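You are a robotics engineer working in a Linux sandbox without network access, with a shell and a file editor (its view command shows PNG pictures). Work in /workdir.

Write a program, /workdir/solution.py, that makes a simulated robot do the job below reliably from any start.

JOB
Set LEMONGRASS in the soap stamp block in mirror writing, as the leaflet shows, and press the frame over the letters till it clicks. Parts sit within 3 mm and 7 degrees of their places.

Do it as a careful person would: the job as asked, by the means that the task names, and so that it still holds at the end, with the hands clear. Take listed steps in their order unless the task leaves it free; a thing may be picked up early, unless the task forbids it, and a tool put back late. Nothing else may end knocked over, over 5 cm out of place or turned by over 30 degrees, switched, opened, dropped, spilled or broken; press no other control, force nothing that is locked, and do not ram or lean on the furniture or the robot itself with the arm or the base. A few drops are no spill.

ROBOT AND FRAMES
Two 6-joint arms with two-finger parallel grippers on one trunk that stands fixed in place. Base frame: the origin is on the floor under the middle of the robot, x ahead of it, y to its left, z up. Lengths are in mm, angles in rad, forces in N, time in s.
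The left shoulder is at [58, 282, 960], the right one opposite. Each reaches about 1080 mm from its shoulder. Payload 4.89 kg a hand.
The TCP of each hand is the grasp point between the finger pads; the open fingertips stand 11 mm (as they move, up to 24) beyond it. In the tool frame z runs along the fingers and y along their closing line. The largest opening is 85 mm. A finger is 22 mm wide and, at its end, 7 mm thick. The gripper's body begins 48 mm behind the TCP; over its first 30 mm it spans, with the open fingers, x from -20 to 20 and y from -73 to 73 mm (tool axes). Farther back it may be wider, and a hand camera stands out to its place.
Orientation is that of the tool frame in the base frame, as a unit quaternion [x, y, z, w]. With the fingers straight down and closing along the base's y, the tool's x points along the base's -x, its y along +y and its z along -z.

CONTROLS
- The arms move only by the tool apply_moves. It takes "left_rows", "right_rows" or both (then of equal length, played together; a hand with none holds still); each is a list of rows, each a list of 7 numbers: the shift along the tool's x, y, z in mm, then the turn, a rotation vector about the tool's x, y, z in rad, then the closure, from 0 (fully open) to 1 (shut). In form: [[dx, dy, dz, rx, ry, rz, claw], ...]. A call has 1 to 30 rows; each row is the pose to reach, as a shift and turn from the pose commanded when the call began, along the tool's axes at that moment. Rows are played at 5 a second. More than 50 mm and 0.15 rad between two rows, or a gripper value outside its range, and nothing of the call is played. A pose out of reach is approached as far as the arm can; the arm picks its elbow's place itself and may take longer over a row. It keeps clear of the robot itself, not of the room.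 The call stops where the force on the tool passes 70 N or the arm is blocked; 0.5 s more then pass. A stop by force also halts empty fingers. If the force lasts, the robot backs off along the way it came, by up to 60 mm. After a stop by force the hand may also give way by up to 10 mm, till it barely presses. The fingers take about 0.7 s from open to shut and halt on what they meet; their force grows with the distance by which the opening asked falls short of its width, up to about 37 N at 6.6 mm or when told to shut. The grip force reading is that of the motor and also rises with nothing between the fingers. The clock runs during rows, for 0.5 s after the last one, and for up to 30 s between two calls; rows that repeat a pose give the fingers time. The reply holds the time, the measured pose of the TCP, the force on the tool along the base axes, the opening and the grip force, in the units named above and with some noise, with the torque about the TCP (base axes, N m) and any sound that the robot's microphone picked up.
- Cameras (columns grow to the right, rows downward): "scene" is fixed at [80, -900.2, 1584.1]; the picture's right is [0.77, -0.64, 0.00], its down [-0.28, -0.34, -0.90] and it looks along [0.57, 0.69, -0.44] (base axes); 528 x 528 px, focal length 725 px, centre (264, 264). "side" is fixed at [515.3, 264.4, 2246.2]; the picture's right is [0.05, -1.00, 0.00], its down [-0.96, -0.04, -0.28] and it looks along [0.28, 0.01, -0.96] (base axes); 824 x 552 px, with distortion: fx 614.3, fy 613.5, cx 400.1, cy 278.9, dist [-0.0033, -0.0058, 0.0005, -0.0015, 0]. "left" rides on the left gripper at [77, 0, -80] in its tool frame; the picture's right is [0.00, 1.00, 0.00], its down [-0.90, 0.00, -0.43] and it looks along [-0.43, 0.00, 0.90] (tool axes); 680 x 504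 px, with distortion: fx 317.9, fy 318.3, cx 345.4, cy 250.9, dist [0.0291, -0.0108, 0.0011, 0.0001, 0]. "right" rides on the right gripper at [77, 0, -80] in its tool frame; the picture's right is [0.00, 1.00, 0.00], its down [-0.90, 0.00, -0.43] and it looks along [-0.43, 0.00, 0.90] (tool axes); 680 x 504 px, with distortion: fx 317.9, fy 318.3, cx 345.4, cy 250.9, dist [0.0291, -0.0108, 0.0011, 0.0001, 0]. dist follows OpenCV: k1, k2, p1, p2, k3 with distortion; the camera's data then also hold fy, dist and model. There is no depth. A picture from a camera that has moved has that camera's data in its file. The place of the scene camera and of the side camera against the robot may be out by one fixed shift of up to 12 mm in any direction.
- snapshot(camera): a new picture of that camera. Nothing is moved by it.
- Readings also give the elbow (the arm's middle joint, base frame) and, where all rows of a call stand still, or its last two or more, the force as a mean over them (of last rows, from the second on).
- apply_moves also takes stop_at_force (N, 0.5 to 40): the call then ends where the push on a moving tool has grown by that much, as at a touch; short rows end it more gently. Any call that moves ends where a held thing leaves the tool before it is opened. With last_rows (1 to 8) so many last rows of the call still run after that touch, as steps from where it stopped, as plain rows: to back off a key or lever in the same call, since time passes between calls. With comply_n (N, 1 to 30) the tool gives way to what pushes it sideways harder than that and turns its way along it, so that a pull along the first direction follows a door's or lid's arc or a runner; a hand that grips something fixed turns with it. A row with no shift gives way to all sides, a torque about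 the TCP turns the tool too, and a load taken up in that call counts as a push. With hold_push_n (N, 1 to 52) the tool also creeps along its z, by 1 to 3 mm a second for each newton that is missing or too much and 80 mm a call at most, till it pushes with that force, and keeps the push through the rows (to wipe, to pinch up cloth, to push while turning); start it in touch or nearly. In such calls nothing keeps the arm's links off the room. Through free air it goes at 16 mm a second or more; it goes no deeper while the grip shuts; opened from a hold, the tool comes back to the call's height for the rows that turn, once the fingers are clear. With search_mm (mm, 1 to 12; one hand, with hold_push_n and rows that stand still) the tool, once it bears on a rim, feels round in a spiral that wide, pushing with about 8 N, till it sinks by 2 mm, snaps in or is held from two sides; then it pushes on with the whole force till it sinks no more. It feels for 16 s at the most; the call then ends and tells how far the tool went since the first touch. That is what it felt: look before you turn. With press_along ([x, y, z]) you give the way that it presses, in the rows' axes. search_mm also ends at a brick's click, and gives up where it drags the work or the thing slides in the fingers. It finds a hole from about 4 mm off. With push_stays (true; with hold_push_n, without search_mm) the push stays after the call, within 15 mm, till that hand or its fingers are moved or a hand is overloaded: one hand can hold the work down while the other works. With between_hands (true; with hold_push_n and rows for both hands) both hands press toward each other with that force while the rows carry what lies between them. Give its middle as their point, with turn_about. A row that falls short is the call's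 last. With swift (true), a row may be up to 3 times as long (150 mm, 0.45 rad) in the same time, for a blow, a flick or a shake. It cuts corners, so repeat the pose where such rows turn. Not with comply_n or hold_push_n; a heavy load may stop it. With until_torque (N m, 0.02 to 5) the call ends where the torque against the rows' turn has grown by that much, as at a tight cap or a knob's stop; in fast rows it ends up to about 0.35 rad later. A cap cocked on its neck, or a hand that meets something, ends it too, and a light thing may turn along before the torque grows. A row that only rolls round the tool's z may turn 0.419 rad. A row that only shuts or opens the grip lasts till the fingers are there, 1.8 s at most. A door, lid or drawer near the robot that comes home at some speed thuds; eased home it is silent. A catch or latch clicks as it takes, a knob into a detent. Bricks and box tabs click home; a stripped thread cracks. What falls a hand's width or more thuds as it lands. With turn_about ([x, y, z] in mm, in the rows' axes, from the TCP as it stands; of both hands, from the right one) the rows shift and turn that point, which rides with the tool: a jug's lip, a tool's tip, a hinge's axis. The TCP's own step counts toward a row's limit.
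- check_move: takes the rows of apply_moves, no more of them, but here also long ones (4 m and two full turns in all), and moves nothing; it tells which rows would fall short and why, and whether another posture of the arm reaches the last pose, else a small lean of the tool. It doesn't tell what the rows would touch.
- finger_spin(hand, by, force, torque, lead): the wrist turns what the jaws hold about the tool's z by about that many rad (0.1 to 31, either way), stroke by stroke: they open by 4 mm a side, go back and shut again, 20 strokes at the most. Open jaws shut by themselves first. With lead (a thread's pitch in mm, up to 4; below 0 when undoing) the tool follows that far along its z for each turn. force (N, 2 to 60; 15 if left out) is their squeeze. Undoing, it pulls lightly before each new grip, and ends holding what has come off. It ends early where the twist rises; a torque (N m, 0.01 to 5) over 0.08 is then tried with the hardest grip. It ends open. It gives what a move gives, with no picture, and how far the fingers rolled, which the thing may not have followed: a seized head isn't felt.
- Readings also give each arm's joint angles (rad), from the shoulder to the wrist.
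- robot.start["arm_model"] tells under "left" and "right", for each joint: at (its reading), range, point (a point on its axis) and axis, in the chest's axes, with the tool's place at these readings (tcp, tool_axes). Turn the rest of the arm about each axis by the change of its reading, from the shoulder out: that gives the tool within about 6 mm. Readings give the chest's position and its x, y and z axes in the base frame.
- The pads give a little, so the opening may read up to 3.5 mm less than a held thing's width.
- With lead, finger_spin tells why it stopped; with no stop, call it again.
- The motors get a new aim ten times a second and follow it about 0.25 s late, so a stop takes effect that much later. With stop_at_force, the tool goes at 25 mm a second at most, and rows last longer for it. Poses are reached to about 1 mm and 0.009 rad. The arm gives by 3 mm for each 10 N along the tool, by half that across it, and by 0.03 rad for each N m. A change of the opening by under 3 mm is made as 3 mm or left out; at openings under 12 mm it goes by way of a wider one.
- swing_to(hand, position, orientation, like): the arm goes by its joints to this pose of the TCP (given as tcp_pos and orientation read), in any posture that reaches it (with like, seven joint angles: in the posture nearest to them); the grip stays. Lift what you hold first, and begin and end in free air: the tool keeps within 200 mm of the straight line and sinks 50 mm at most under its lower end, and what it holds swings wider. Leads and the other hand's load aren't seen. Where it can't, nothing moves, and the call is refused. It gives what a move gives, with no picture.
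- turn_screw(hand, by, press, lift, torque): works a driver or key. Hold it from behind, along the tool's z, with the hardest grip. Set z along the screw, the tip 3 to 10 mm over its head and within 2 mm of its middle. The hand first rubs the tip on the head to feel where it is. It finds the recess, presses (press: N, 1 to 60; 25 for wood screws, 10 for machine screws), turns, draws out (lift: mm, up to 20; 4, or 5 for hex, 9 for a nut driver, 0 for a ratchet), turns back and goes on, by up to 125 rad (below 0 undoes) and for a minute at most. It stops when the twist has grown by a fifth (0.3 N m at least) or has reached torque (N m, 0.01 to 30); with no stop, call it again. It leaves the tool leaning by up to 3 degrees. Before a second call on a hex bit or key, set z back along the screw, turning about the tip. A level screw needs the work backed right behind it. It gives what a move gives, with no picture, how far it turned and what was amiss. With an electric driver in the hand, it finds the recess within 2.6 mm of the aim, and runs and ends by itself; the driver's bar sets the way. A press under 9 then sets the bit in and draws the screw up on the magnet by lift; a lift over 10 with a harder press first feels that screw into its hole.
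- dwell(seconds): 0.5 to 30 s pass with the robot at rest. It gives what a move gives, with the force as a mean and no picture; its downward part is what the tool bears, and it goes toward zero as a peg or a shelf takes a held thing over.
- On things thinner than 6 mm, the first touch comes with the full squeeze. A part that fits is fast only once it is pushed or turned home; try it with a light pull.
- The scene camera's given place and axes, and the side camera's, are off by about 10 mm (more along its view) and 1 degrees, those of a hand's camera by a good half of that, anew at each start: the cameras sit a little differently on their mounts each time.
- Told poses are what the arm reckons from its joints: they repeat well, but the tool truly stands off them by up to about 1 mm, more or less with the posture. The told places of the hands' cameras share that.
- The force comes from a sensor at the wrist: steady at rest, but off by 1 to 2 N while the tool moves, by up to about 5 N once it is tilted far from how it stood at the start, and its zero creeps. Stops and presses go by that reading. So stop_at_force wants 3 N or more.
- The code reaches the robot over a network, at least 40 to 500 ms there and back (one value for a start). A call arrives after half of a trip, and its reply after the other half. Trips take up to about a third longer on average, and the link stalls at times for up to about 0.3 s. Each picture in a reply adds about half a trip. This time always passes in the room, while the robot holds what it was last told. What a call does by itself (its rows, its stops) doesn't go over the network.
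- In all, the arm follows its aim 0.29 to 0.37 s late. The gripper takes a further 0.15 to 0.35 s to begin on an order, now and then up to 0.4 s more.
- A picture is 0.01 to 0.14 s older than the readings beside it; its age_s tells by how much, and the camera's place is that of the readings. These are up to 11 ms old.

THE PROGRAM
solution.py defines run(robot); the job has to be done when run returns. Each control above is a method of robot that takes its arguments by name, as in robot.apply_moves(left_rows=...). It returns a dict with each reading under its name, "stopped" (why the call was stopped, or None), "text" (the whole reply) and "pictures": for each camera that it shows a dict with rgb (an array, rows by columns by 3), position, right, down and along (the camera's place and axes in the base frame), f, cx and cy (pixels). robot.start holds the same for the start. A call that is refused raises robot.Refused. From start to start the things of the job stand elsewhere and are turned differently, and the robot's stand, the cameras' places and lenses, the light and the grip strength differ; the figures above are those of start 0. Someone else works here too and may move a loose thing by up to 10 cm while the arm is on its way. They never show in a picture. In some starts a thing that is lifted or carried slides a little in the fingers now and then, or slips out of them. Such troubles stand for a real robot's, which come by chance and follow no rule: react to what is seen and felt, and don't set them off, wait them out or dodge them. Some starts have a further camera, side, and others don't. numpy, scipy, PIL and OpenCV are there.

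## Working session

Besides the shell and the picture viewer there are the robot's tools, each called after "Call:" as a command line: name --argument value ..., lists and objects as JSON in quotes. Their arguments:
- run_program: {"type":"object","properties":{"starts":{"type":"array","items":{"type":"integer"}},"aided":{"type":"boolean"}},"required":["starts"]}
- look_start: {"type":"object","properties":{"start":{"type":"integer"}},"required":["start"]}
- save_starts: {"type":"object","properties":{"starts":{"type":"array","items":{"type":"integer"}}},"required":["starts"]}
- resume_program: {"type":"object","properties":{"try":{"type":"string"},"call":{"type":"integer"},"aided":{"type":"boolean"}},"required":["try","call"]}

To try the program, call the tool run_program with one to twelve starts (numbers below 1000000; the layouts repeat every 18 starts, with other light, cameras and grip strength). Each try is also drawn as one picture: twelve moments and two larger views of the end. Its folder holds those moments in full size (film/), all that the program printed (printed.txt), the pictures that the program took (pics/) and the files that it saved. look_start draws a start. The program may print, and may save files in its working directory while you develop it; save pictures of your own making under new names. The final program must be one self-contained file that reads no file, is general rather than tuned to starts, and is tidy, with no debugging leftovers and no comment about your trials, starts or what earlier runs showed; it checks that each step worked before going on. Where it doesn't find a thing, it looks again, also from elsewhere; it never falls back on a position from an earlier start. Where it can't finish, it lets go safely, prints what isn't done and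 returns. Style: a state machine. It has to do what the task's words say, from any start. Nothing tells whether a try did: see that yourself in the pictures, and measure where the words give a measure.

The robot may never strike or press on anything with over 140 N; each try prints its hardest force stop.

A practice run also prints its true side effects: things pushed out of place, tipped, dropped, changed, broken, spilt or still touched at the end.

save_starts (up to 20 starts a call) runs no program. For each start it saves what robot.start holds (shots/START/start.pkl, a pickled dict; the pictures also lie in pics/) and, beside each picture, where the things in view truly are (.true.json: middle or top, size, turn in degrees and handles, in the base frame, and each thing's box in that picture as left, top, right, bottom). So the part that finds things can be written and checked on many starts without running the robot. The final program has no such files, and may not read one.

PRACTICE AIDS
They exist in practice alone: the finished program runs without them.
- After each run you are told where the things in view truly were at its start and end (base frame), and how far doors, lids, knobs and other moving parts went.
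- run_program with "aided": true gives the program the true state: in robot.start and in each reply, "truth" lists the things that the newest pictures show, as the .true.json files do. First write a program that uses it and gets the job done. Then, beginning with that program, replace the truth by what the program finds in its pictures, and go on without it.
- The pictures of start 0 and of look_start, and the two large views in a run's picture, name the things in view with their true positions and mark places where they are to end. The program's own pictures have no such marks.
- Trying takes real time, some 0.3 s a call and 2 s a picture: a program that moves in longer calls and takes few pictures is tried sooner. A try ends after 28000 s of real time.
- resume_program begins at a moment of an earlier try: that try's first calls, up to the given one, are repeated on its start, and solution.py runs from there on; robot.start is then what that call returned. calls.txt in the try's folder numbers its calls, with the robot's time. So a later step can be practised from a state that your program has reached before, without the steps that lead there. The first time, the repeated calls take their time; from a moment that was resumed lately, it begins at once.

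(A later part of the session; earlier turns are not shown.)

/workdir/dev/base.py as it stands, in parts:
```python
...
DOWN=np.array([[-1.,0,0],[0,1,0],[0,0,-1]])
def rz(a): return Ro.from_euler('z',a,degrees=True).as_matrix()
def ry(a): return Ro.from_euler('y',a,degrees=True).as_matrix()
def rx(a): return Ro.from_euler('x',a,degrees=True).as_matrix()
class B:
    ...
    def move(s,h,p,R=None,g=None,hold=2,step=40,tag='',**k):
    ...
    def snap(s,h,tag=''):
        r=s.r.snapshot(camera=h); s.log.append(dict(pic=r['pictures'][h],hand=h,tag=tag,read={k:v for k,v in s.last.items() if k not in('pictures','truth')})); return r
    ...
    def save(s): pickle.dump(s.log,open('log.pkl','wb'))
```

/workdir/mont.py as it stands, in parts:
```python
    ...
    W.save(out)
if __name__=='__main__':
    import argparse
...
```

Call:
run_program --starts '[8]'

```text
start 8: the program ran to its end; ended at 178 s after 116 calls; force stops 0; side effects: none; picture: runs/004_start8/film.png
truly, at the start (base frame, mm): soap stamp block middle [677.0, 28.0, 910.0], turned -91.0 degrees; letter l middle [728.0, -310.0, 907.0], turned -108.0 degrees; letter e middle [708.0, 215.0, 924.0], turned 90.0 degrees; letter m middle [652.0, 170.0, 924.0], turned -90.0 degrees; letter o middle [708.0, 170.0, 924.0], turned -90.0 degrees; letter n middle [703.0, -238.0, 924.0], turned -85.0 degrees; letter g middle [695.0, -149.0, 924.0], turned 95.0 degrees; letter r middle [652.0, 260.0, 924.0], turned -90.0 degrees; letter a middle [640.0, -154.0, 924.0], turned -85.0 degrees; letter s middle [652.0, 215.0, 924.0], turned -90.0 degrees; letter s middle [699.0, -194.0, 924.0], turned -85.0 degrees; stamp frame middle [565.0, 43.0, 910.0], turned -85.0 degrees; letter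 p middle [647.0, -243.0, 924.0], turned -85.0 degrees; letter t middle [708.0, 260.0, 924.0], turned -90.0 degrees; brown letter holder middle [680.0, 215.0, 909.0], turned -90.0 degrees; beige letter holder middle [671.0, -196.0, 909.0], turned -85.0 degrees
truly, at the end (base frame, mm): soap stamp block middle [677.0, 28.0, 910.0], turned -91.0 degrees; letter l middle [728.0, -310.0, 907.0], turned -108.0 degrees; letter e middle [708.0, 215.0, 924.0], turned 90.0 degrees; letter m middle [652.0, 170.0, 924.0], turned -90.0 degrees; letter o middle [708.0, 170.0, 924.0], turned -90.0 degrees; letter n middle [703.0, -238.0, 924.0], turned -85.0 degrees; letter g middle [695.0, -149.0, 924.0], turned 95.0 degrees; letter r middle [652.0, 260.0, 924.0], turned -90.0 degrees; letter a middle [640.0, -154.0, 924.0], turned -85.0 degrees; letter s middle [652.0, 215.0, 924.0], turned -90.0 degrees; letter s middle [699.0, -194.0, 924.0], turned -85.0 degrees; stamp frame middle [565.0, 43.0, 910.0], turned -85.0 degrees; narrow white tray middle [565.0, 43.0, 903.0], turned -85.0 degrees; soap stamp leaflet middle [861.0, -10.0, 1033.0], turned -91.0 degrees; brown letter holder middle [680.0, 215.0, 909.0], turned -90.0 degrees; beige letter holder middle [671.0, -196.0, 909.0], turned -85.0 degrees
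-0.2, 0.3] w 85.2 0.1 None t 118.1 
 right at [ 732.4 -316.4  971.4] err [ 0.34  0.63 -0.02] [ 0.001  0.002 -0.002] F [0.1, -0.2, 0.5] w 85.2 0.1 None t 120.9 
 right at [ 735.7 -312.6  971.7] err [-0.02 -0.09  0.28] [-0.002  0.002 -0.003] F [-0.6, -0.5, -0.2] w 85.2 0.1 None t 123.6 
 right at [ 749.1 -316.5  977.2] err [-0.48  0.51  0.25] [-0.003  0.001 -0.001] F [-0.1, 0.5, 0.6] w 85.2 0.1 None t 125.7 
 right at [ 734.7 -305.7  971.5] err [-0.33  0.24  0.08] [-0.001  0.002 -0.004] F [0.6, -0.4, 0.4] w 85.2 0.0 None t 128.6 
 right at [ 730.4 -302.   971.8] err [-0.11  0.28  0.38] [-0.001  0.002 -0.002] F [0.1, -0.4, 0.5] w 85.2 0.0 None t 131.2 
 right at [ 722.  -328.8  969.4] err [0.14 0.09 0.59] [-0.002 -0.004 -0.003] F [0.1, -0.3, 0.5] w 85.2 0.1 None t 133.5 
 right at [ 724.3 -303.1  971.7] err [ 0.36 -0.13  0.28] [-0.005 -0.001  0.003] F [0.2, -0.3, -0.3] w 85.2 0.1 None t 136.5 
 right at [ 449.8 -349.5 1149.7] err [-0.2  0.5 -0.3] [-0.004  0.     0.   ] F [-0.1, -0.5, -0.1] w 85.2 0.0 None t 141.3 
 left at [ 670.6  214.9 1020. ] err [-0.3  -0.1  -0.52] [0. 0. 0.] F [-0.3, 0.0, 0.2] w 85.2 0.0 None t 144.5 
 left at [ 705.5  215.1 1017.6] err [-0.33  0.1   0.03] [ 0.002 -0.001 -0.002] F [-0.8, -1.5, 0.2] w 85.2 0.0 None t 146.5 
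 left at [ 679.5  205.7 1020.9] err [-0.5  -0.2   0.38] [-0.003  0.     0.   ] F [0.3, -0.5, 0.1] w 85.2 0.1 None t 150.6 
 left at [ 680.   224.4 1020.4] err [ 0.    0.3  -0.12] [-0.001  0.004 -0.003] F [-0.3, -0.3, -0.2] w 85.2 0.2 None t 157.2 
 left at [ 676.5   45.4 1038.6] err [-0.5  -0.31  0.03] [-0.     0.003 -0.003] F [-0.3, 0.0, -0.1] w 85.2 0.1 None t 159.7 
 left at [ 670.    34.2 1020.6] err [-0.57 -0.23  0.08] [-0.003  0.003 -0.   ] F [0.0, -0.2, -0.4] w 85.2 0.1 None t 162.5 
 left at [ 641.9   28.1 1074.6] err [-0.17  0.1  -0.08] [ 0.    -0.004  0.   ] F [0.0, -0.1, -0.2] w 85.2 0.0 None t 165.4 
 left at [ 672.2   28.1 1011.3] err [-0.    0.1  -0.19] [ 0.    -0.004  0.   ] F [-0.3, -0.1, 0.4] w 85.2 0.0 None t 167.2 
 left at [ 703.    28.2 1007.7] err [-0.79  0.2   0.08] [-0.003 -0.001 -0.004] F [-0.8, -1.6, -0.8] w 85.2 0.1 None t 169.3 
 left at [ 633.7   28.7 1011.4] err [-0.37  0.7   0.05] [-0.004  0.001 -0.001] F [0.5, 1.2, 1.6] w 85.2 0.1 None t 172.0 
 left at [ 670.3   21.9 1020.4] err [-0.27  0.33 -0.12] [-0.001  0.002  0.003] F [-1.0, -0.1, 0.2] w 85.2 0.2 None t 174.8 
 left at [ 676.5   19.1 1020.8] err [-0.5   0.2   0.28] [-0.003  0.    -0.001] F [-0.3, 0.6, 0.0] w 85.2 0.0 None t 177.7
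```

```bash
cd /workdir; head -24 runs/004_start8/printed.txt | cut -c1-150; python3 - <<'E'
import pickle,numpy as np,cv2
L=pickle.load(open('runs/004_start8/log.pkl','rb'))
print([(i,l['tag']) for i,l in enumerate(L)])
ims=[cv2.resize(L[i]['pic']['rgb'],None,fx=.66,fy=.66,interpolation=cv2.INTER_AREA) for i in (8,12,16,18,19,23,25,27,37)]
cv2.imwrite('v/a.png',np.vstack([np.hstack(ims[i:i+3]) for i in (0,3,6)])[...,::-1])
E
grep -h -A3 leaflet -r shots/*/pics/*.true.json | grep -o '"name": "soap stamp leaflet"[^}]*' | head
```

```text
 left at [ 400.   399.5 1199.5] err [ 0.  -0.5 -0.5] [0. 0. 0.] F [-0.3, -0.8, -0.2] w 85.2 0.0 None t 2.3 
 right at [ 639.8 -180.4 1000.1] err [-0.2 -0.4  0.1] [0.    0.    0.002] F [-0.3, -0.4, 0.2] w 85.2 0.0 None t 4.5 
 right at [ 619.7 -219.9  990.2] err [-0.3  0.1  0.2] [0.    0.    0.002] F [0.2, 0.2, 0.3] w 85.2 0.1 None t 6.7 
 right at [ 619.7 -220.   990.2] err [-0.3  0.   0.2] [0.    0.    0.002] F [0.1, -0.1, 0.3] w 64.3 0.1 None t 9.4 
 right at [ 619.7 -220.   990.2] err [-0.3  0.   0.2] [0.    0.    0.002] F [0.2, 0.2, 0.3] w 42.0 0.0 None t 12.0 
 right at [ 619.7 -220.   990.2] err [-0.3  0.   0.2] [0.    0.    0.002] F [0.0, 0.0, 0.1] w 34.0 0.1 None t 14.8 
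 right at [ 619.7 -220.   990.2] err [-0.3  0.   0.2] [0.    0.    0.002] F [0.1, 0.3, 0.3] w 25.2 0.1 None t 17.2 
 right at [ 619.7 -220.   990.2] err [-0.3  0.   0.2] [0.    0.    0.002] F [0.1, 0.3, 0.3] w 19.2 0.0 None t 19.7 
 right at [ 619.7 -220.   990.2] err [-0.3  0.   0.2] [0.    0.    0.002] F [0.3, 0.1, 0.1] w 0.0 38.9 None t 22.4 
small right at [ 619.7 -220.   990.2] err [-0.6  0.   0.2] [0.    0.    0.002] F [0.1, 0.0, 0.4] w 0.0 38.9 None t 24.1 
small right at [ 621.2 -219.8  990.2] err [0.6 0.2 0.2] [0.    0.    0.002] F [-0.2, -0.4, -0.1] w 0.0 39.1 None t 25.4 
small right at [ 621.2 -219.8  990.2] err [0.3 0.2 0.2] [0.    0.    0.002] F [-0.3, 0.0, -0.3] w 0.0 39.3 None t 26.9 
small right at [ 621.2 -219.8  990.2] err [0.3 0.2 0.2] [0.    0.    0.002] F [-0.2, 0.0, -0.3] w 0.0 39.4 None t 28.2 
small right at [ 621.2 -219.8  990.2] err [0.6 0.2 0.2] [0.    0.    0.002] F [-0.2, 0.0, 0.0] w 0.0 39.5 None t 29.6 
small right at [ 621.2 -219.8  990.2] err [0.9 0.2 0.2] [0.    0.    0.002] F [-0.3, 0.0, -0.1] w 0.0 39.8 None t 31.0 
small right at [ 620.3 -219.2  990.1] err [0.  0.5 0.1] [0.    0.    0.002] F [-0.3, 0.0, -0.2] w 0.0 39.1 None t 32.4 
small right at [ 620.3 -219.2  990. ] err [0.  0.2 0. ] [0.    0.    0.002] F [-0.3, 0.0, 0.0] w 0.0 39.4 None t 33.8 
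small right at [ 620.5 -220.6  990.3] err [ 0.2 -0.2  0.3] [0.    0.    0.002] F [0.1, 0.0, 0.1] w 0.0 39.0 None t 35.2 
small right at [ 620.5 -220.6  990.3] err [ 0.2 -0.2  0.8] [0.    0.    0.002] F [0.0, -0.3, 0.2] w 0.0 39.5 None t 36.5 
small right at [ 620.4 -220.6  989.2] err [ 0.1 -0.2  0.2] [0.    0.    0.002] F [-0.1, 0.1, 0.2] w 0.0 39.2 None t 37.9 
small right at [ 620.4 -220.5  998.7] err [ 0.1 -0.1 -0.3] [0.    0.    0.002] F [0.0, -0.4, -0.4] w 0.0 38.6 None t 39.4 
small right at [ 620.5 -220.8  989. ] err [ 0.2 -0.4  0. ] [0.    0.    0.002] F [-0.5, 0.0, 0.2] w 0.0 39.4 None t 40.8 
 right at [ 620.1  -99.8 1050.1] err [0.1 0.2 0.1] [-0.004  0.     0.002] F [-0.2, -0.5, -0.2] w 84.8 0.1 None t 42.8 
 right at [ 641.7   28.1 1074.4] err [-0.37  0.1  -0.28] [-0.004  0.     0.   ] F [-0.6, -0.2, -0.2] w 84.8 0.1 None t 44.8 
[(0, 'fingers'), (1, 'fingers'), (2, 'fingers'), (3, 'fingers'), (4, 'fingers'), (5, 'fingers'), (6, 'fingers'), (7, 'block'), (8, 'block'), (9, 'block'), (10, 'block'), (11, 'block'), (12, 'block'), (13, 'block'), (14, 'block'), (15, 'block'), (16, 'block'), (17, 'block'), (18, 'block'), (19, 'frame'), (20, 'frame'), (21, 'frame'), (22, 'frame'), (23, 'frame'), (24, 'frame'), (25, 'holder'), (26, 'holder'), (27, 'holder'), (28, 'holder'), (29, 'letter'), (30, 'letter'), (31, 'letter'), (32, 'letter'), (33, 'letter'), (34, 'letter'), (35, 'letter'), (36, 'letter'), (37, 'holder'), (38, 'holder'), (39, 'holder'), (40, 'holder'), (41, 'block'), (42, 'block'), (43, 'block'), (44, 'block'), (45, 'block'), (46, 'block'), (47, 'block'), (48, 'block')]
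```

View /workdir/v/a.png

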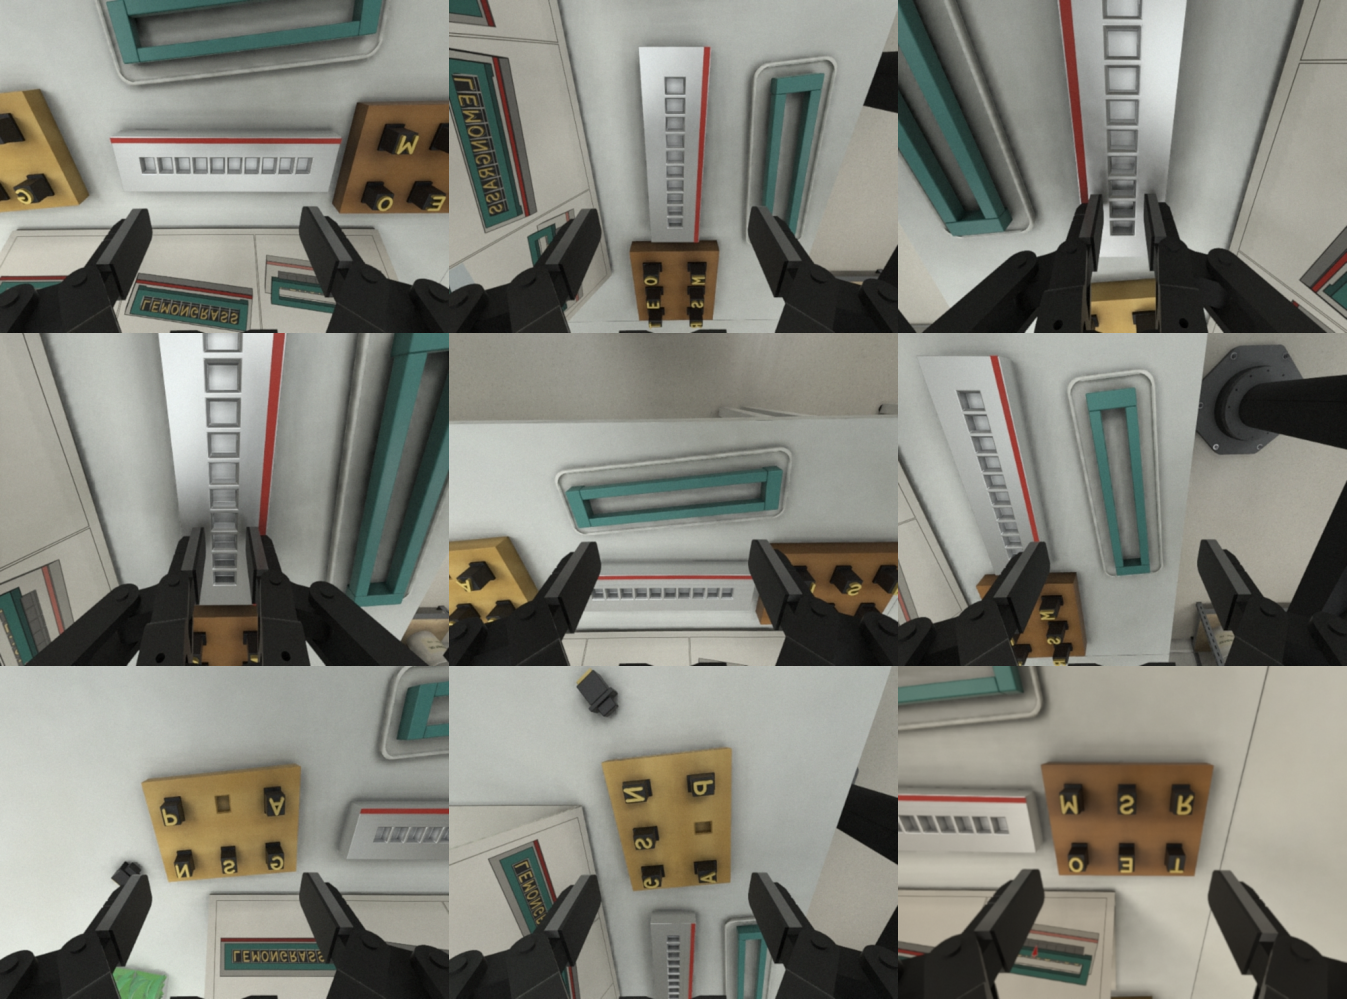

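```bash
cd /workdir; cat > dev/meas.py <<'E'
import numpy as np, pickle, cv2
from scipy.spatial.transform import Rotation as Ro
from scipy.optimize import least_squares
np.set_printoptions(precision=2,suppress=True,linewidth=170)
def T(p=(0,0,0),w=(0,0,0)):
    M=np.eye(4);M[:3,:3]=Ro.from_rotvec(w).as_matrix();M[:3,3]=p;return M
def ap(M,P): return P@M[:3,:3].T+M[:3,3]
class V:
    def __init__(s,l):
        p=l['pic'];s.l=l;s.rgb=p['rgb'].astype(np.float32);s.p=p
        R=np.array([p['right'],p['down'],p['along']]).T;u,_,vt=np.linalg.svd(R)
        s.T0=np.eye(4);s.T0[:3,:3]=u@vt;s.T0[:3,3]=p['position'];s.T=s.T0
    def proj(s,P,C=None):
        Tc=s.T if C is None else C
        q=(P-Tc[:3,3])@Tc[:3,:3];x=q[...,0]/q[...,2];y=q[...,1]/q[...,2];k1,k2,p1,p2,_=s.p['dist'];r=x*x+y*y;k=1+k1*r+k2*r*r
        return np.stack([s.p['f']*(x*k+2*p1*x*y+p2*(r+2*x*x))+s.p['cx'],s.p['fy']*(y*k+p1*(r+2*y*y)+2*p2*x*y)+s.p['cy']],-1)
    def samp(s,uv,img=None): return cv2.remap(s.rgb if img is None else img,uv[...,0].astype(np.float32),uv[...,1].astype(np.float32),cv2.INTER_CUBIC,borderMode=cv2.BORDER_REPLICATE)
    def rect(s,M,xr,yr,sc,z=0):
        X,Y=np.meshgrid(np.arange(xr[0],xr[1],1/sc),np.arange(yr[1],yr[0],-1/sc))
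        return s.samp(s.proj(ap(M,np.stack([X,Y,X*0+z],-1)))).clip(0,255).astype(np.uint8)
def match(v,uv,n,c,reach):
    t=np.arange(-reach,reach+.01,.25);tan=n[:,::-1]*[1,-1]
    pr=sum(v.samp(uv[:,None]+n[:,None]*t[None,:,None]+tan[:,None]*k) for k in(-1,0,1))/3
    g=((pr[:,4:]-pr[:,:-4])*c[:,None]).sum(-1);t=t[2:-2]
    i=g.argmax(1).clip(1,len(t)-2);a=np.arange(len(i));l,m,r=g[a,i-1],g[a,i],g[a,i+1]
    d=(0.5*(l-r)/np.minimum(l-2*m+r,-1e-6)).clip(-1,1)
    return t[i]+d*.25,m*((i>1)&(i<len(t)-2))
def hit(o,D,boxes):
    lo,hi=boxes[:,0],boxes[:,1];inv=1/np.where(abs(D)<1e-9,1e-9,D)
    a=(lo[None]-o)*inv[:,None];b=(hi[None]-o)*inv[:,None]
    t0=np.minimum(a,b).max(-1);t1=np.maximum(a,b).min(-1)
    return np.where((t0<t1)&(t0>0),t0,np.inf)
def edges(boxes,step,ref=None):
    ref=boxes if ref is None else ref
    P=[];D=[];I=[]
    for j,((lo,hi),(rl,rh)) in enumerate(zip(boxes,ref)):
        for a in range(3):
            n=int((rh[a]-rl[a])/step+.5)
            if n<1: continue
            b,c=(a+1)%3,(a+2)%3
            for sb in(lo,hi):
                for sc in(lo,hi):
                    p=np.zeros((n,3));p[:,a]=lo[a]+(hi[a]-lo[a])*(np.arange(n)+.5)/n;p[:,b]=sb[b];p[:,c]=sc[c]
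                    P.append(p);D.append(np.tile(np.eye(3)[a],(n,1)));I+= [j]*n
    return np.vstack(P),np.vstack(D),np.array(I)
def sil(v,M,boxes,step,ref):
    P,D,I=edges(boxes,step,ref);o=ap(np.linalg.inv(M),v.T[:3,3]);ray=P-o
    N=np.cross(ray,D);N/=np.linalg.norm(N,axis=1)[:,None]
    a=np.isfinite(hit(o,ray+N*.25,boxes)).any(1);b=np.isfinite(hit(o,ray-N*.25,boxes)).any(1)
    k=(a!=b)&(hit(o,ray,boxes).min(1)>.995);N[a]*=-1
    uv=v.proj(ap(M,P));n=v.proj(ap(M,P+D*.1))-uv;n=n[:,::-1]*[1,-1];n/=np.linalg.norm(n,axis=1)[:,None]
    n*=np.sign(((v.proj(ap(M,P+N*.1))-uv)*n).sum(1))[:,None]
    k&=(uv[:,0]>8)&(uv[:,0]<672)&(uv[:,1]>8)&((uv[:,1]<298)|((uv[:,1]<480)&(abs(uv[:,0]-345)<85)&(v.l['read'][v.l['hand']+'_width']>80)))
    return np.where(k)[0],uv[k],n[k]
def bx(x,y,z): return [[x[0],y[0],z[0]],[x[1],y[1],z[1]]]
def pm(a): return(-a/2,a/2)
E
cat > dev/m1.py <<'E'
from meas import *
import sys
L=pickle.load(open('../runs/004_start8/log.pkl','rb'))
Vs=[V(l) for l in L]
par=dict(cx=0,cy=0,cz=0,ca=0,cb=0,cc=0,bx=677,by=28,bz=920,ba=-91,sl=200,sw=5,fx=565,fy=43,fz=904,fa=-85,fl=186,fw=38,fh=13,il=161,iw=20,bias=0,du=0,dv=0,df=1,
 lx=728,ly=-310,lz=907.5,la=-108,pw=10,pd=14,ph=8,fd=24,ft=2.5,bd=18,bh=26,lw=15,lb=0)
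def objs(p):
    r=np.radians
    stripe=np.array([bx(pm(p['sl']),(-25-p['sw']/2,-25+p['sw']/2),(0,.1))])
    frame=np.array([bx(pm(p['fl']),(p['iw']/2,p['fw']/2),(0,p['fh'])),bx(pm(p['fl']),(-p['fw']/2,-p['iw']/2),(0,p['fh'])),bx((p['il']/2,p['fl']/2),pm(p['fw']),(0,p['fh'])),bx((-p['fl']/2,-p['il']/2),pm(p['fw']),(0,p['fh']))])
    let=np.array([bx(pm(p['pw']),pm(p['pd']),(0,p['ph'])),bx(pm(p['lw']),pm(p['fd']),(p['ph'],p['ph']+p['ft'])),bx(pm(p['lw']),pm(p['bd']),(p['ph']+p['ft'],p['bh']))])
    return [(T((p['bx'],p['by'],p['bz']),(0,0,r(p['ba']))),stripe,[-1,1,0],range(7,19),3),
            (T((p['fx'],p['fy'],p['fz']),(0,0,r(p['fa']))),frame,[1,-.2,0],range(19,25),4),
            (T((p['lx'],p['ly'],p['lz']),(0,0,r(p['la'])))@T(w=(0,np.pi/2,0))@T((0,0,-14)),let,[.33,.33,.33],range(29,37),1.5)]
def cam(p): return T((p['cx'],p['cy'],p['cz']),np.radians([p['ca'],p['cb'],p['cc']]))
ref=objs(par)
def run(free,reach,use):
    O=objs(par);obs=[]
    for j in use:
        M,B,c,ids,st=O[j]
        for i in ids:
            v=Vs[i];v.T=v.T0@cam(par);k,uv,n=sil(v,M,B,st,ref[j][1]);uv=uv+[par['du'],par['dv']]
            if len(k)<3: continue
            d,g=match(v,uv,n,np.tile(c,(len(k),1)),reach);ok=g>6
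            obs.append((j,i,k[ok],(uv+n*d[:,None])[ok],n[ok]))
    def res(x,split=False):
        p=dict(par,**dict(zip(free,x)));O=objs(p);C=cam(p);P={j:ap(O[j][0],edges(O[j][1],O[j][4],ref[j][1])[0]) for j in use}
        r=[((((Vs[i].proj(P[j][k],Vs[i].T0@C)-[345.4,250.9])*p['df']+[345.4+p['du'],250.9+p['dv']]-uv)*n).sum(1)+p['lb' if j==2 else 'bias']) for j,i,k,uv,n in obs]
        return r if split else np.concatenate(r)
    s=least_squares(res,[par[k] for k in free],loss='soft_l1',f_scale=max(.3,reach/10),x_scale='jac');par.update(zip(free,s.x))
    return [(o[1],len(r),round(float(np.median(abs(r))),2)) for o,r in zip(obs,res(s.x,True))]
C='cx cy cz ca cb cc'.split();B='bx by bz ba'.split();F='fx fy fz fa'.split()
for reach in(14,10,6): run(C+B+F,reach,[0,1])
for reach in(4,3,3): o=run(C+B+F+'sl sw fl fw fh il iw bias'.split(),reach,[0,1])
print(o);print({k:round(float(x),2) for k,x in par.items()})
for reach in(8,6,4): o=run('lx ly lz la'.split(),reach,[2])
for reach in(4,3,3): o=run(C+B+F+'sl sw fl fw fh il iw bias lx ly lz la pw pd ph fd ft bd bh lw lb'.split(),reach,[0,1,2])
print(o);print({k:round(float(x),2) for k,x in par.items()})
pickle.dump(par,open('par8.pkl','wb'))
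for reach in(3,3): o=run(C+B+F+'sl sw fl fw fh il iw bias lx ly lz la pw pd ph fd ft bd bh lw lb du dv df'.split(),reach,[0,1,2])
print(o);print({k:round(float(x),3) for k,x in par.items()})
E
cd dev; time python3 m1.py
```

```text
[(7, 276, 0.11), (8, 276, 0.48), (9, 276, 0.16), (10, 276, 0.17), (11, 238, 0.11), (12, 276, 0.11), (13, 276, 0.13), (14, 239, 0.15), (15, 276, 0.18), (16, 132, 0.13), (17, 246, 0.2), (18, 132, 0.1), (19, 232, 0.35), (20, 215, 0.47), (21, 196, 0.32), (22, 204, 0.36), (23, 253, 0.29), (24, 231, 0.21)]
{'cx': 1.76, 'cy': -0.4, 'cz': -3.65, 'ca': -0.23, 'cb': 0.12, 'cc': 0.75, 'bx': 677.49, 'by': 27.73, 'bz': 919.42, 'ba': -90.82, 'sl': 199.73, 'sw': 5.01, 'fx': 564.6, 'fy': 42.44, 'fz': 904.95, 'fa': -84.67, 'fl': 185.47, 'fw': 37.83, 'fh': 10.56, 'il': 159.02, 'iw': 19.82, 'bias': -0.23, 'du': 0.0, 'dv': 0.0, 'df': 1.0, 'lx': 728.0, 'ly': -310.0, 'lz': 907.5, 'la': -108.0, 'pw': 10.0, 'pd': 14.0, 'ph': 8.0, 'fd': 24.0, 'ft': 2.5, 'bd': 18.0, 'bh': 26.0, 'lw': 15.0, 'lb': 0.0}
[(7, 276, 0.11), (8, 276, 0.48), (9, 276, 0.16), (10, 276, 0.17), (11, 238, 0.12), (12, 276, 0.11), (13, 276, 0.13), (14, 239, 0.13), (15, 276, 0.19), (16, 132, 0.13), (17, 246, 0.2), (18, 132, 0.11), (19, 231, 0.37), (20, 215, 0.48), (21, 195, 0.31), (22, 204, 0.35), (23, 253, 0.29), (24, 231, 0.22), (29, 41, 0.37), (30, 49, 0.23), (31, 37, 0.58), (32, 42, 0.48), (33, 48, 0.39), (34, 53, 0.79), (35, 44, 0.81), (36, 39, 0.41)]
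{'cx': 1.76, 'cy': -0.4, 'cz': -3.65, 'ca': -0.23, 'cb': 0.12, 'cc': 0.75, 'bx': 677.49, 'by': 27.73, 'bz': 919.42, 'ba': -90.82, 'sl': 199.73, 'sw': 5.01, 'fx': 564.6, 'fy': 42.44, 'fz': 904.97, 'fa': -84.67, 'fl': 185.46, 'fw': 37.82, 'fh': 10.54, 'il': 159.01, 'iw': 19.83, 'bias': -0.23, 'du': 0.0, 'dv': 0.0, 'df': 1.0, 'lx': 725.29, 'ly': -311.82, 'lz': 907.38, 'la': -108.14, 'pw': 6.98, 'pd': 12.01, 'ph': 7.74, 'fd': 23.17, 'ft': 1.15, 'bd': 15.51, 'bh': 22.83, 'lw': 12.4, 'lb': 1.09}
[(7, 276, 0.11), (8, 276, 0.48), (9, 276, 0.16), (10, 276, 0.17), (11, 236, 0.1), (12, 276, 0.11), (13, 276, 0.13), (14, 236, 0.13), (15, 276, 0.19), (16, 132, 0.13), (17, 244, 0.18), (18, 132, 0.11), (19, 230, 0.39), (20, 212, 0.48), (21, 198, 0.32), (22, 202, 0.34), (23, 253, 0.29), (24, 230, 0.21), (29, 36, 0.31), (30, 43, 0.4), (31, 26, 0.38), (32, 44, 0.45), (33, 45, 0.36), (34, 47, 0.69), (35, 43, 0.48), (36, 40, 0.4)]
{'cx': 1.794, 'cy': -0.463, 'cz': -3.412, 'ca': -0.069, 'cb': -0.052, 'cc': 0.733, 'bx': 677.448, 'by': 27.656, 'bz': 919.434, 'ba': -90.814, 'sl': 200.104, 'sw': 5.005, 'fx': 564.606, 'fy': 42.363, 'fz': 904.971, 'fa': -84.652, 'fl': 185.872, 'fw': 37.895, 'fh': 10.557, 'il': 159.385, 'iw': 19.887, 'bias': -0.217, 'du': -0.956, 'dv': -1.006, 'df': 0.997, 'lx': 725.327, 'ly': -312.046, 'lz': 907.751, 'la': -107.367, 'pw': 5.323, 'pd': 12.279, 'ph': 7.631, 'fd': 23.308, 'ft': 0.822, 'bd': 14.65, 'bh': 21.666, 'lw': 11.856, 'lb': 1.24}
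real	0m7.334s
user	0m10.771s
sys	0m0.577s
```

```bash
cd /workdir/dev; cat > m2.py <<'E'
from meas import *
L=pickle.load(open('../runs/004_start8/log.pkl','rb'))
Vs=[V(l) for l in L];p=pickle.load(open('par8.pkl','rb'))
C=T((p['cx'],p['cy'],p['cz']),np.radians([p['ca'],p['cb'],p['cc']]))
for v in Vs: v.T=v.T0@C
def grid(im,xr,yr,sc,st=5):
    im=im.copy()
    for x in range(int(np.ceil(xr[0]/st))*st,int(xr[1]),st):
        u=int((x-xr[0])*sc);im[:8,u]=255,255,0;cv2.putText(im,str(x),(u-8,20),0,.35,(0,0,255),1) if x%10==0 else 0
    for y in range(int(np.ceil(yr[0]/st))*st,int(yr[1]),st):
        u=int((yr[1]-y)*sc)%len(im);im[u,:8]=255,255,0;cv2.putText(im,str(y),(10,u+4),0,.35,(0,0,255),1) if y%10==0 else 0
    return im
if __name__=='__main__':
    M=T((p['bx'],p['by'],p['bz']),(0,0,np.radians(p['ba'])))
    a=[grid(Vs[i].rect(M,xr,(-32,32),8),xr,(-32,32),8) for i,xr in((16,(-105,-20)),(18,(-20,65)))]
    M=T((p['fx'],p['fy'],915.5),(0,0,np.radians(p['fa'])))
    b=[grid(Vs[i].rect(M,xr,(-32,32),8),xr,(-32,32),8) for i,xr in((23,(20,105)),(21,(20,105)))]
    cv2.imwrite('../v/a.png',np.vstack([np.hstack(a),np.hstack(b)])[...,::-1])
E
python3 m2.py
```

```text
(no output)
```

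View /workdir/v/a.png

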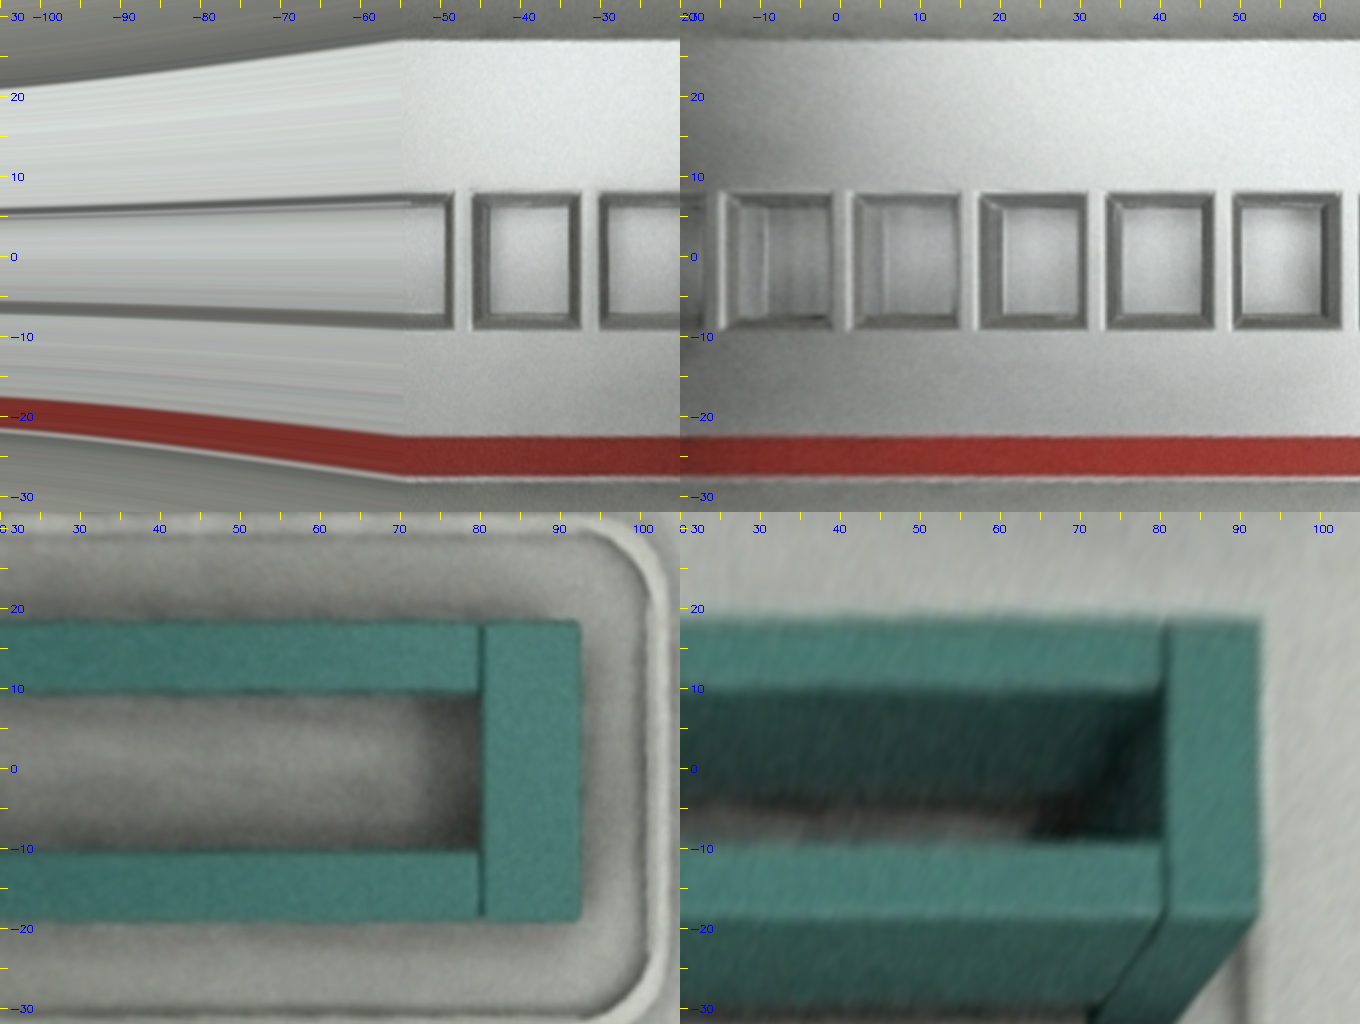

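```bash
cd /workdir/dev; sed -i 's/la=-108/la=72/; s/(-25-p/(-24.5-p/; s/,-25+p/,-24.5+p/; s/(p\[.iw.\]\/2,p\[.fw.\]\/2),(0,/(p["iw"]\/2,p["fw"]\/2),(p["fg"],/; s/(-p\[.fw.\]\/2,-p\[.iw.\]\/2),(0,/(-p["fw"]\/2,-p["iw"]\/2),(p["fg"],/; s/fh=13,/fh=13,fg=2.5,/; s/fl fw fh/fl fw fh fg/g; s/fz=904/fz=903/' m1.py; python3 m1.py | grep cx; cat > m3.py <<'E'
from m2 import *
M=T((p['lx'],p['ly'],p['lz']+7.5),(0,0,np.radians(p['la'])))
a=[grid(Vs[i].rect(M,(-20,20),(-20,20),10),(-20,20),(-20,20),10) for i in(31,32,35,29)]
G=[]
for i,c in((37,(652,170)),(37,(652,215)),(37,(652,260)),(37,(708,170)),(37,(708,215)),(37,(708,260)),(27,(703,-238)),(27,(647,-243))):
    if i==37: continue
    M=T((*c,937.5),(0,0,np.radians(-85)));G.append(grid(Vs[i].rect(M,(-20,20),(-20,20),10),(-20,20),(-20,20),10))
for i,c in((25,(640,-154)),(28,(695,-149))):
    M=T((*c,937.5),(0,0,np.radians(-85)));G.append(grid(Vs[i].rect(M,(-20,20),(-20,20),10),(-20,20),(-20,20),10))
im=np.vstack([np.hstack(a),np.hstack(G)])
cv2.imwrite('../v/a.png',((im/255)**.6*255).astype(np.uint8)[...,::-1])
E
python3 m3.py
```

```text
{'cx': 1.76, 'cy': -0.4, 'cz': -3.69, 'ca': -0.23, 'cb': 0.12, 'cc': 0.75, 'bx': 676.99, 'by': 27.74, 'bz': 919.41, 'ba': -90.82, 'sl': 199.77, 'sw': 5.01, 'fx': 564.57, 'fy': 42.43, 'fz': 903.46, 'fa': -84.66, 'fl': 185.49, 'fw': 37.84, 'fh': 12.04, 'fg': 1.82, 'il': 160.7, 'iw': 19.75, 'bias': -0.23, 'du': 0.0, 'dv': 0.0, 'df': 1.0, 'lx': 728.0, 'ly': -310.0, 'lz': 907.5, 'la': 72.0, 'pw': 10.0, 'pd': 14.0, 'ph': 8.0, 'fd': 24.0, 'ft': 2.5, 'bd': 18.0, 'bh': 26.0, 'lw': 15.0, 'lb': 0.0}
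{'cx': 1.75, 'cy': -0.41, 'cz': -3.66, 'ca': -0.23, 'cb': 0.13, 'cc': 0.76, 'bx': 676.99, 'by': 27.74, 'bz': 919.41, 'ba': -90.83, 'sl': 199.75, 'sw': 5.01, 'fx': 564.58, 'fy': 42.43, 'fz': 903.46, 'fa': -84.67, 'fl': 185.46, 'fw': 37.84, 'fh': 12.04, 'fg': 1.79, 'il': 160.68, 'iw': 19.76, 'bias': -0.23, 'du': 0.0, 'dv': 0.0, 'df': 1.0, 'lx': 728.42, 'ly': -307.67, 'lz': 906.42, 'la': 75.02, 'pw': 10.05, 'pd': 9.89, 'ph': 6.54, 'fd': 22.59, 'ft': -0.06, 'bd': 15.52, 'bh': 22.58, 'lw': 11.49, 'lb': 0.9}
{'cx': 1.789, 'cy': -0.483, 'cz': -3.479, 'ca': -0.065, 'cb': -0.05, 'cc': 0.739, 'bx': 676.943, 'by': 27.664, 'bz': 919.424, 'ba': -90.819, 'sl': 200.148, 'sw': 5.012, 'fx': 564.585, 'fy': 42.356, 'fz': 903.481, 'fa': -84.654, 'fl': 185.894, 'fw': 37.903, 'fh': 12.041, 'fg': 1.791, 'il': 161.016, 'iw': 19.807, 'bias': -0.222, 'du': -0.952, 'dv': -1.047, 'df': 0.997, 'lx': 728.044, 'ly': -307.264, 'lz': 906.325, 'la': 75.264, 'pw': 6.558, 'pd': 8.963, 'ph': 6.275, 'fd': 21.296, 'ft': -0.005, 'bd': 14.537, 'bh': 21.499, 'lw': 11.007, 'lb': 1.346}
```

View /workdir/v/a.png

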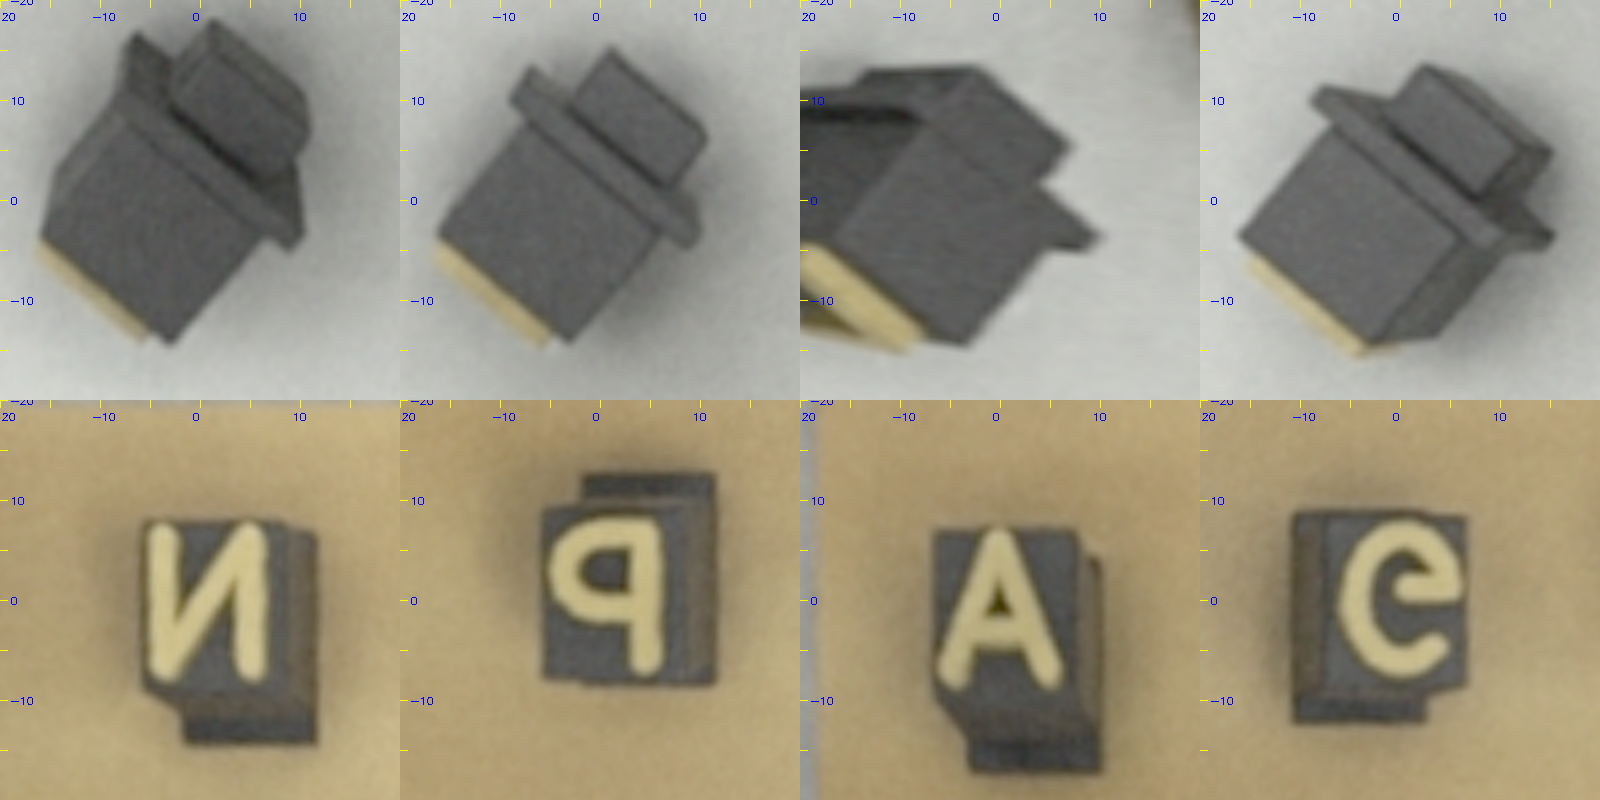

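```bash
cd /workdir/dev; sed -i 's/la=72/la=-56/; s/lx=728,ly=-310/lx=728.3,ly=-309.7/' m1.py; sed -i '/du dv df/,$d' m1.py; python3 m1.py | tail -2; python3 m3.py; cat > m4.py <<'E'
from m2 import *
# tool-frame views of the fingers on the plane x=11
ims=[]
for i in(0,2,4,6):
    v=Vs[i];r=v.l['read'];Tt=np.eye(4);Tt[:3,:3]=Ro.from_quat(r['right_orientation']).as_matrix();Tt[:3,3]=r['right_tcp_pos']
    if i==0: print(np.round(np.linalg.inv(Tt)@v.T0,4).tolist())
    A=np.eye(4);A[:3,:3]=np.array([[0,1,0],[0,0,1],[1,0,0]]).T;A[:3,3]=11,0,0
    ims.append(grid(v.rect(Tt@A,(-60,60),(-30,32),6),(-60,60),(-30,32),6))
im=np.vstack([np.hstack(ims[:2]),np.hstack(ims[2:])])
cv2.imwrite('../v/b.png',((im/255)**.6*255).astype(np.uint8)[...,::-1])
E
python3 m4.py
```

```text
[(7, 276, 0.11), (8, 276, 0.5), (9, 276, 0.15), (10, 276, 0.18), (11, 238, 0.12), (12, 276, 0.11), (13, 276, 0.14), (14, 239, 0.13), (15, 276, 0.18), (16, 132, 0.14), (17, 246, 0.2), (18, 132, 0.11), (19, 225, 0.3), (20, 215, 0.46), (21, 189, 0.34), (22, 204, 0.34), (23, 252, 0.27), (24, 230, 0.19), (29, 92, 0.17), (30, 111, 0.1), (31, 94, 0.11), (32, 106, 0.32), (33, 108, 0.19), (34, 77, 0.23), (35, 75, 0.36), (36, 98, 0.19)]
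{'cx': 1.76, 'cy': -0.47, 'cz': -3.79, 'ca': -0.24, 'cb': 0.12, 'cc': 0.75, 'bx': 676.96, 'by': 27.74, 'bz': 919.38, 'ba': -90.82, 'sl': 199.9, 'sw': 5.02, 'fx': 564.57, 'fy': 42.44, 'fz': 903.43, 'fa': -84.66, 'fl': 185.62, 'fw': 37.87, 'fh': 12.05, 'fg': 1.8, 'il': 160.81, 'iw': 19.77, 'bias': -0.23, 'du': 0.0, 'dv': 0.0, 'df': 1.0, 'lx': 728.87, 'ly': -310.94, 'lz': 906.63, 'la': -54.8, 'pw': 8.41, 'pd': 12.33, 'ph': 7.35, 'fd': 22.47, 'ft': 1.59, 'bd': 16.39, 'bh': 23.83, 'lw': 13.68, 'lb': 1.35}
[[-0.0008, -0.9031, -0.4295, 77.0006], [1.0, -0.0004, -0.0011, -0.246], [0.0008, -0.4295, 0.9031, -79.0], [0.0, 0.0, 0.0, 1.0]]
```

View /workdir/v/b.png

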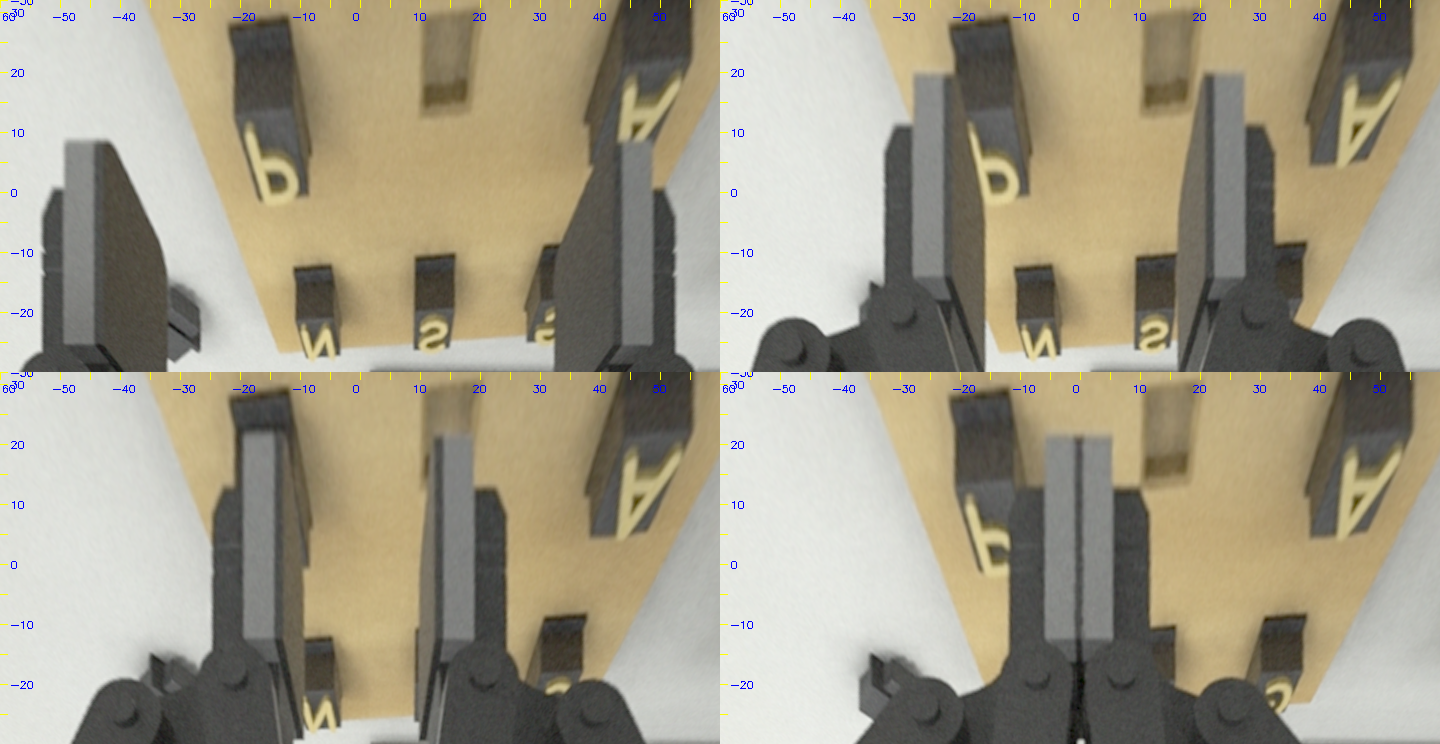

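```bash
cd /workdir/dev; sed -i 's/bh lw lb/bh lw/' m1.py; python3 m1.py | tail -1 | cut -c380-; cd ..; cat dev/base.py - > solution.py <<'E'
def tru(b,n):
    r=b.snap('right',n)
    print('   truth',[(t['name'],t['centre'],t['yaw'],t['tilt']) for t in r['truth'] if t['name'] in(n,'soap stamp block')])
def G(w): return 1-w/85
def run(robot):
    b=B(robot); h='right'
    b.move('left',[400,400,1200])
    # pictures of the right gripper from the left hand
    b.move(h,[560,-80,1100],DOWN,g=G(26))
    b.move('left',[560,150,1130],rx(-75)@rz(-90)@DOWN); b.snap('left','grip')
    b.move(h,[560,-80,1100],rz(90)@DOWN); b.snap('left','grip')
    b.move('left',[400,400,1200],DOWN)
    Bc=np.array([677.0,27.7,0]);Rb=rz(-90.82)
    def sock(i): return Bc+Rb@[72-16*i,0,0]
    def letter(name,c,yaw,i,off):
        R=rz(yaw+180)@rz(0)@np.diag([1.,-1,-1])   # tool x = letter -x
        p=np.array([*c,926.+23.5])+R@[5,0,0]
        b.move(h,p+[0,0,45],R,g=G(30)); b.snap(h,'pregrasp')
        b.move(h,p,stop_at_force=8)
        b.move(h,p,g=1,hold=5,tag='grip')
        b.move(h,p+[0,0,45],tag='lift'); tru(b,name)
        R=Rb@rz(180)@np.diag([1.,-1,-1])
        p=sock(i)+[0,0,928+23.5]+R@[5,0,0]+Rb@[*off,0]
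        b.move(h,p+[0,0,35],R); b.snap(h,'hover')
        b.move(h,p+[0,0,11]); b.snap(h,'preinsert')
        b.move(h,p+[0,0,-2],stop_at_force=10,tag='insert'); print(b.last['text'] if i==0 else ''); tru(b,name)
        q=b.cmd[h][0]
        b.move(h,q,g=G(26),hold=4)
        b.move(h,q+[0,0,40]); tru(b,name)
    letter('letter n',(703,-238.4),-85,4,(0,0))
    letter('letter g',(695,-149),95,5,(-0,1.2))
    letter('letter a',(640,-154),-85,7,(1.2,0))
    letter('letter s',(699,-193.8),-85,9,(0,2.6))
    # lean limits
    for t in (35,45,-50,-60,-70):
        R=rz(90)@ry(-t)@DOWN
        b.move(h,[560,-250,1010],R,g=G(18))
        b.move(h,[560,-250,905],stop_at_force=5,tag='lean%d'%t); print(b.last[h+'_torque'])
        b.move(h,[560,-250,1010])
    # stand the L up
    a=-54.8; c=np.array([728.9,-310.9,907.5]); hd=rz(a)@[1,0,0]
    t=35; R=rz(a+180)@ry(-t)@DOWN
    tip=c+hd*(-3+10)+[0,0,8.3-7.5]
    p=tip-R@[0,0,23.5]
    b.move(h,p+[0,0,70],R,g=G(34))
    b.move(h,p-R@[0,0,40]); b.snap(h,'tiltpre')
    b.move(h,p,stop_at_force=6); b.snap(h,'tiltat')
    b.move(h,b.cmd[h][0],g=1,hold=5,tag='grip')
    b.move(h,p+[0,0,60]); tru(b,'letter l')
    Q=rz(-90)@ry(-90)@rz(-a); 
    p2=np.array([570,-250,914])+Q@(p-c); R2=Q@R
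    b.move(h,p2+[0,0,50],R2); tru(b,'letter l')
    b.move(h,p2+[0,0,-2],stop_at_force=4,tag='place'); tru(b,'letter l')
    q=b.cmd[h][0]
    b.move(h,q,g=G(32),hold=4)
    b.move(h,q+[0,0,50]); tru(b,'letter l')
    b.save()
E
```

```text
 'la': -54.81, 'pw': 9.24, 'pd': 13.53, 'ph': 7.31, 'fd': 23.57, 'ft': 2.72, 'bd': 17.59, 'bh': 24.95, 'lw': 14.45, 'lb': 0.0}
```

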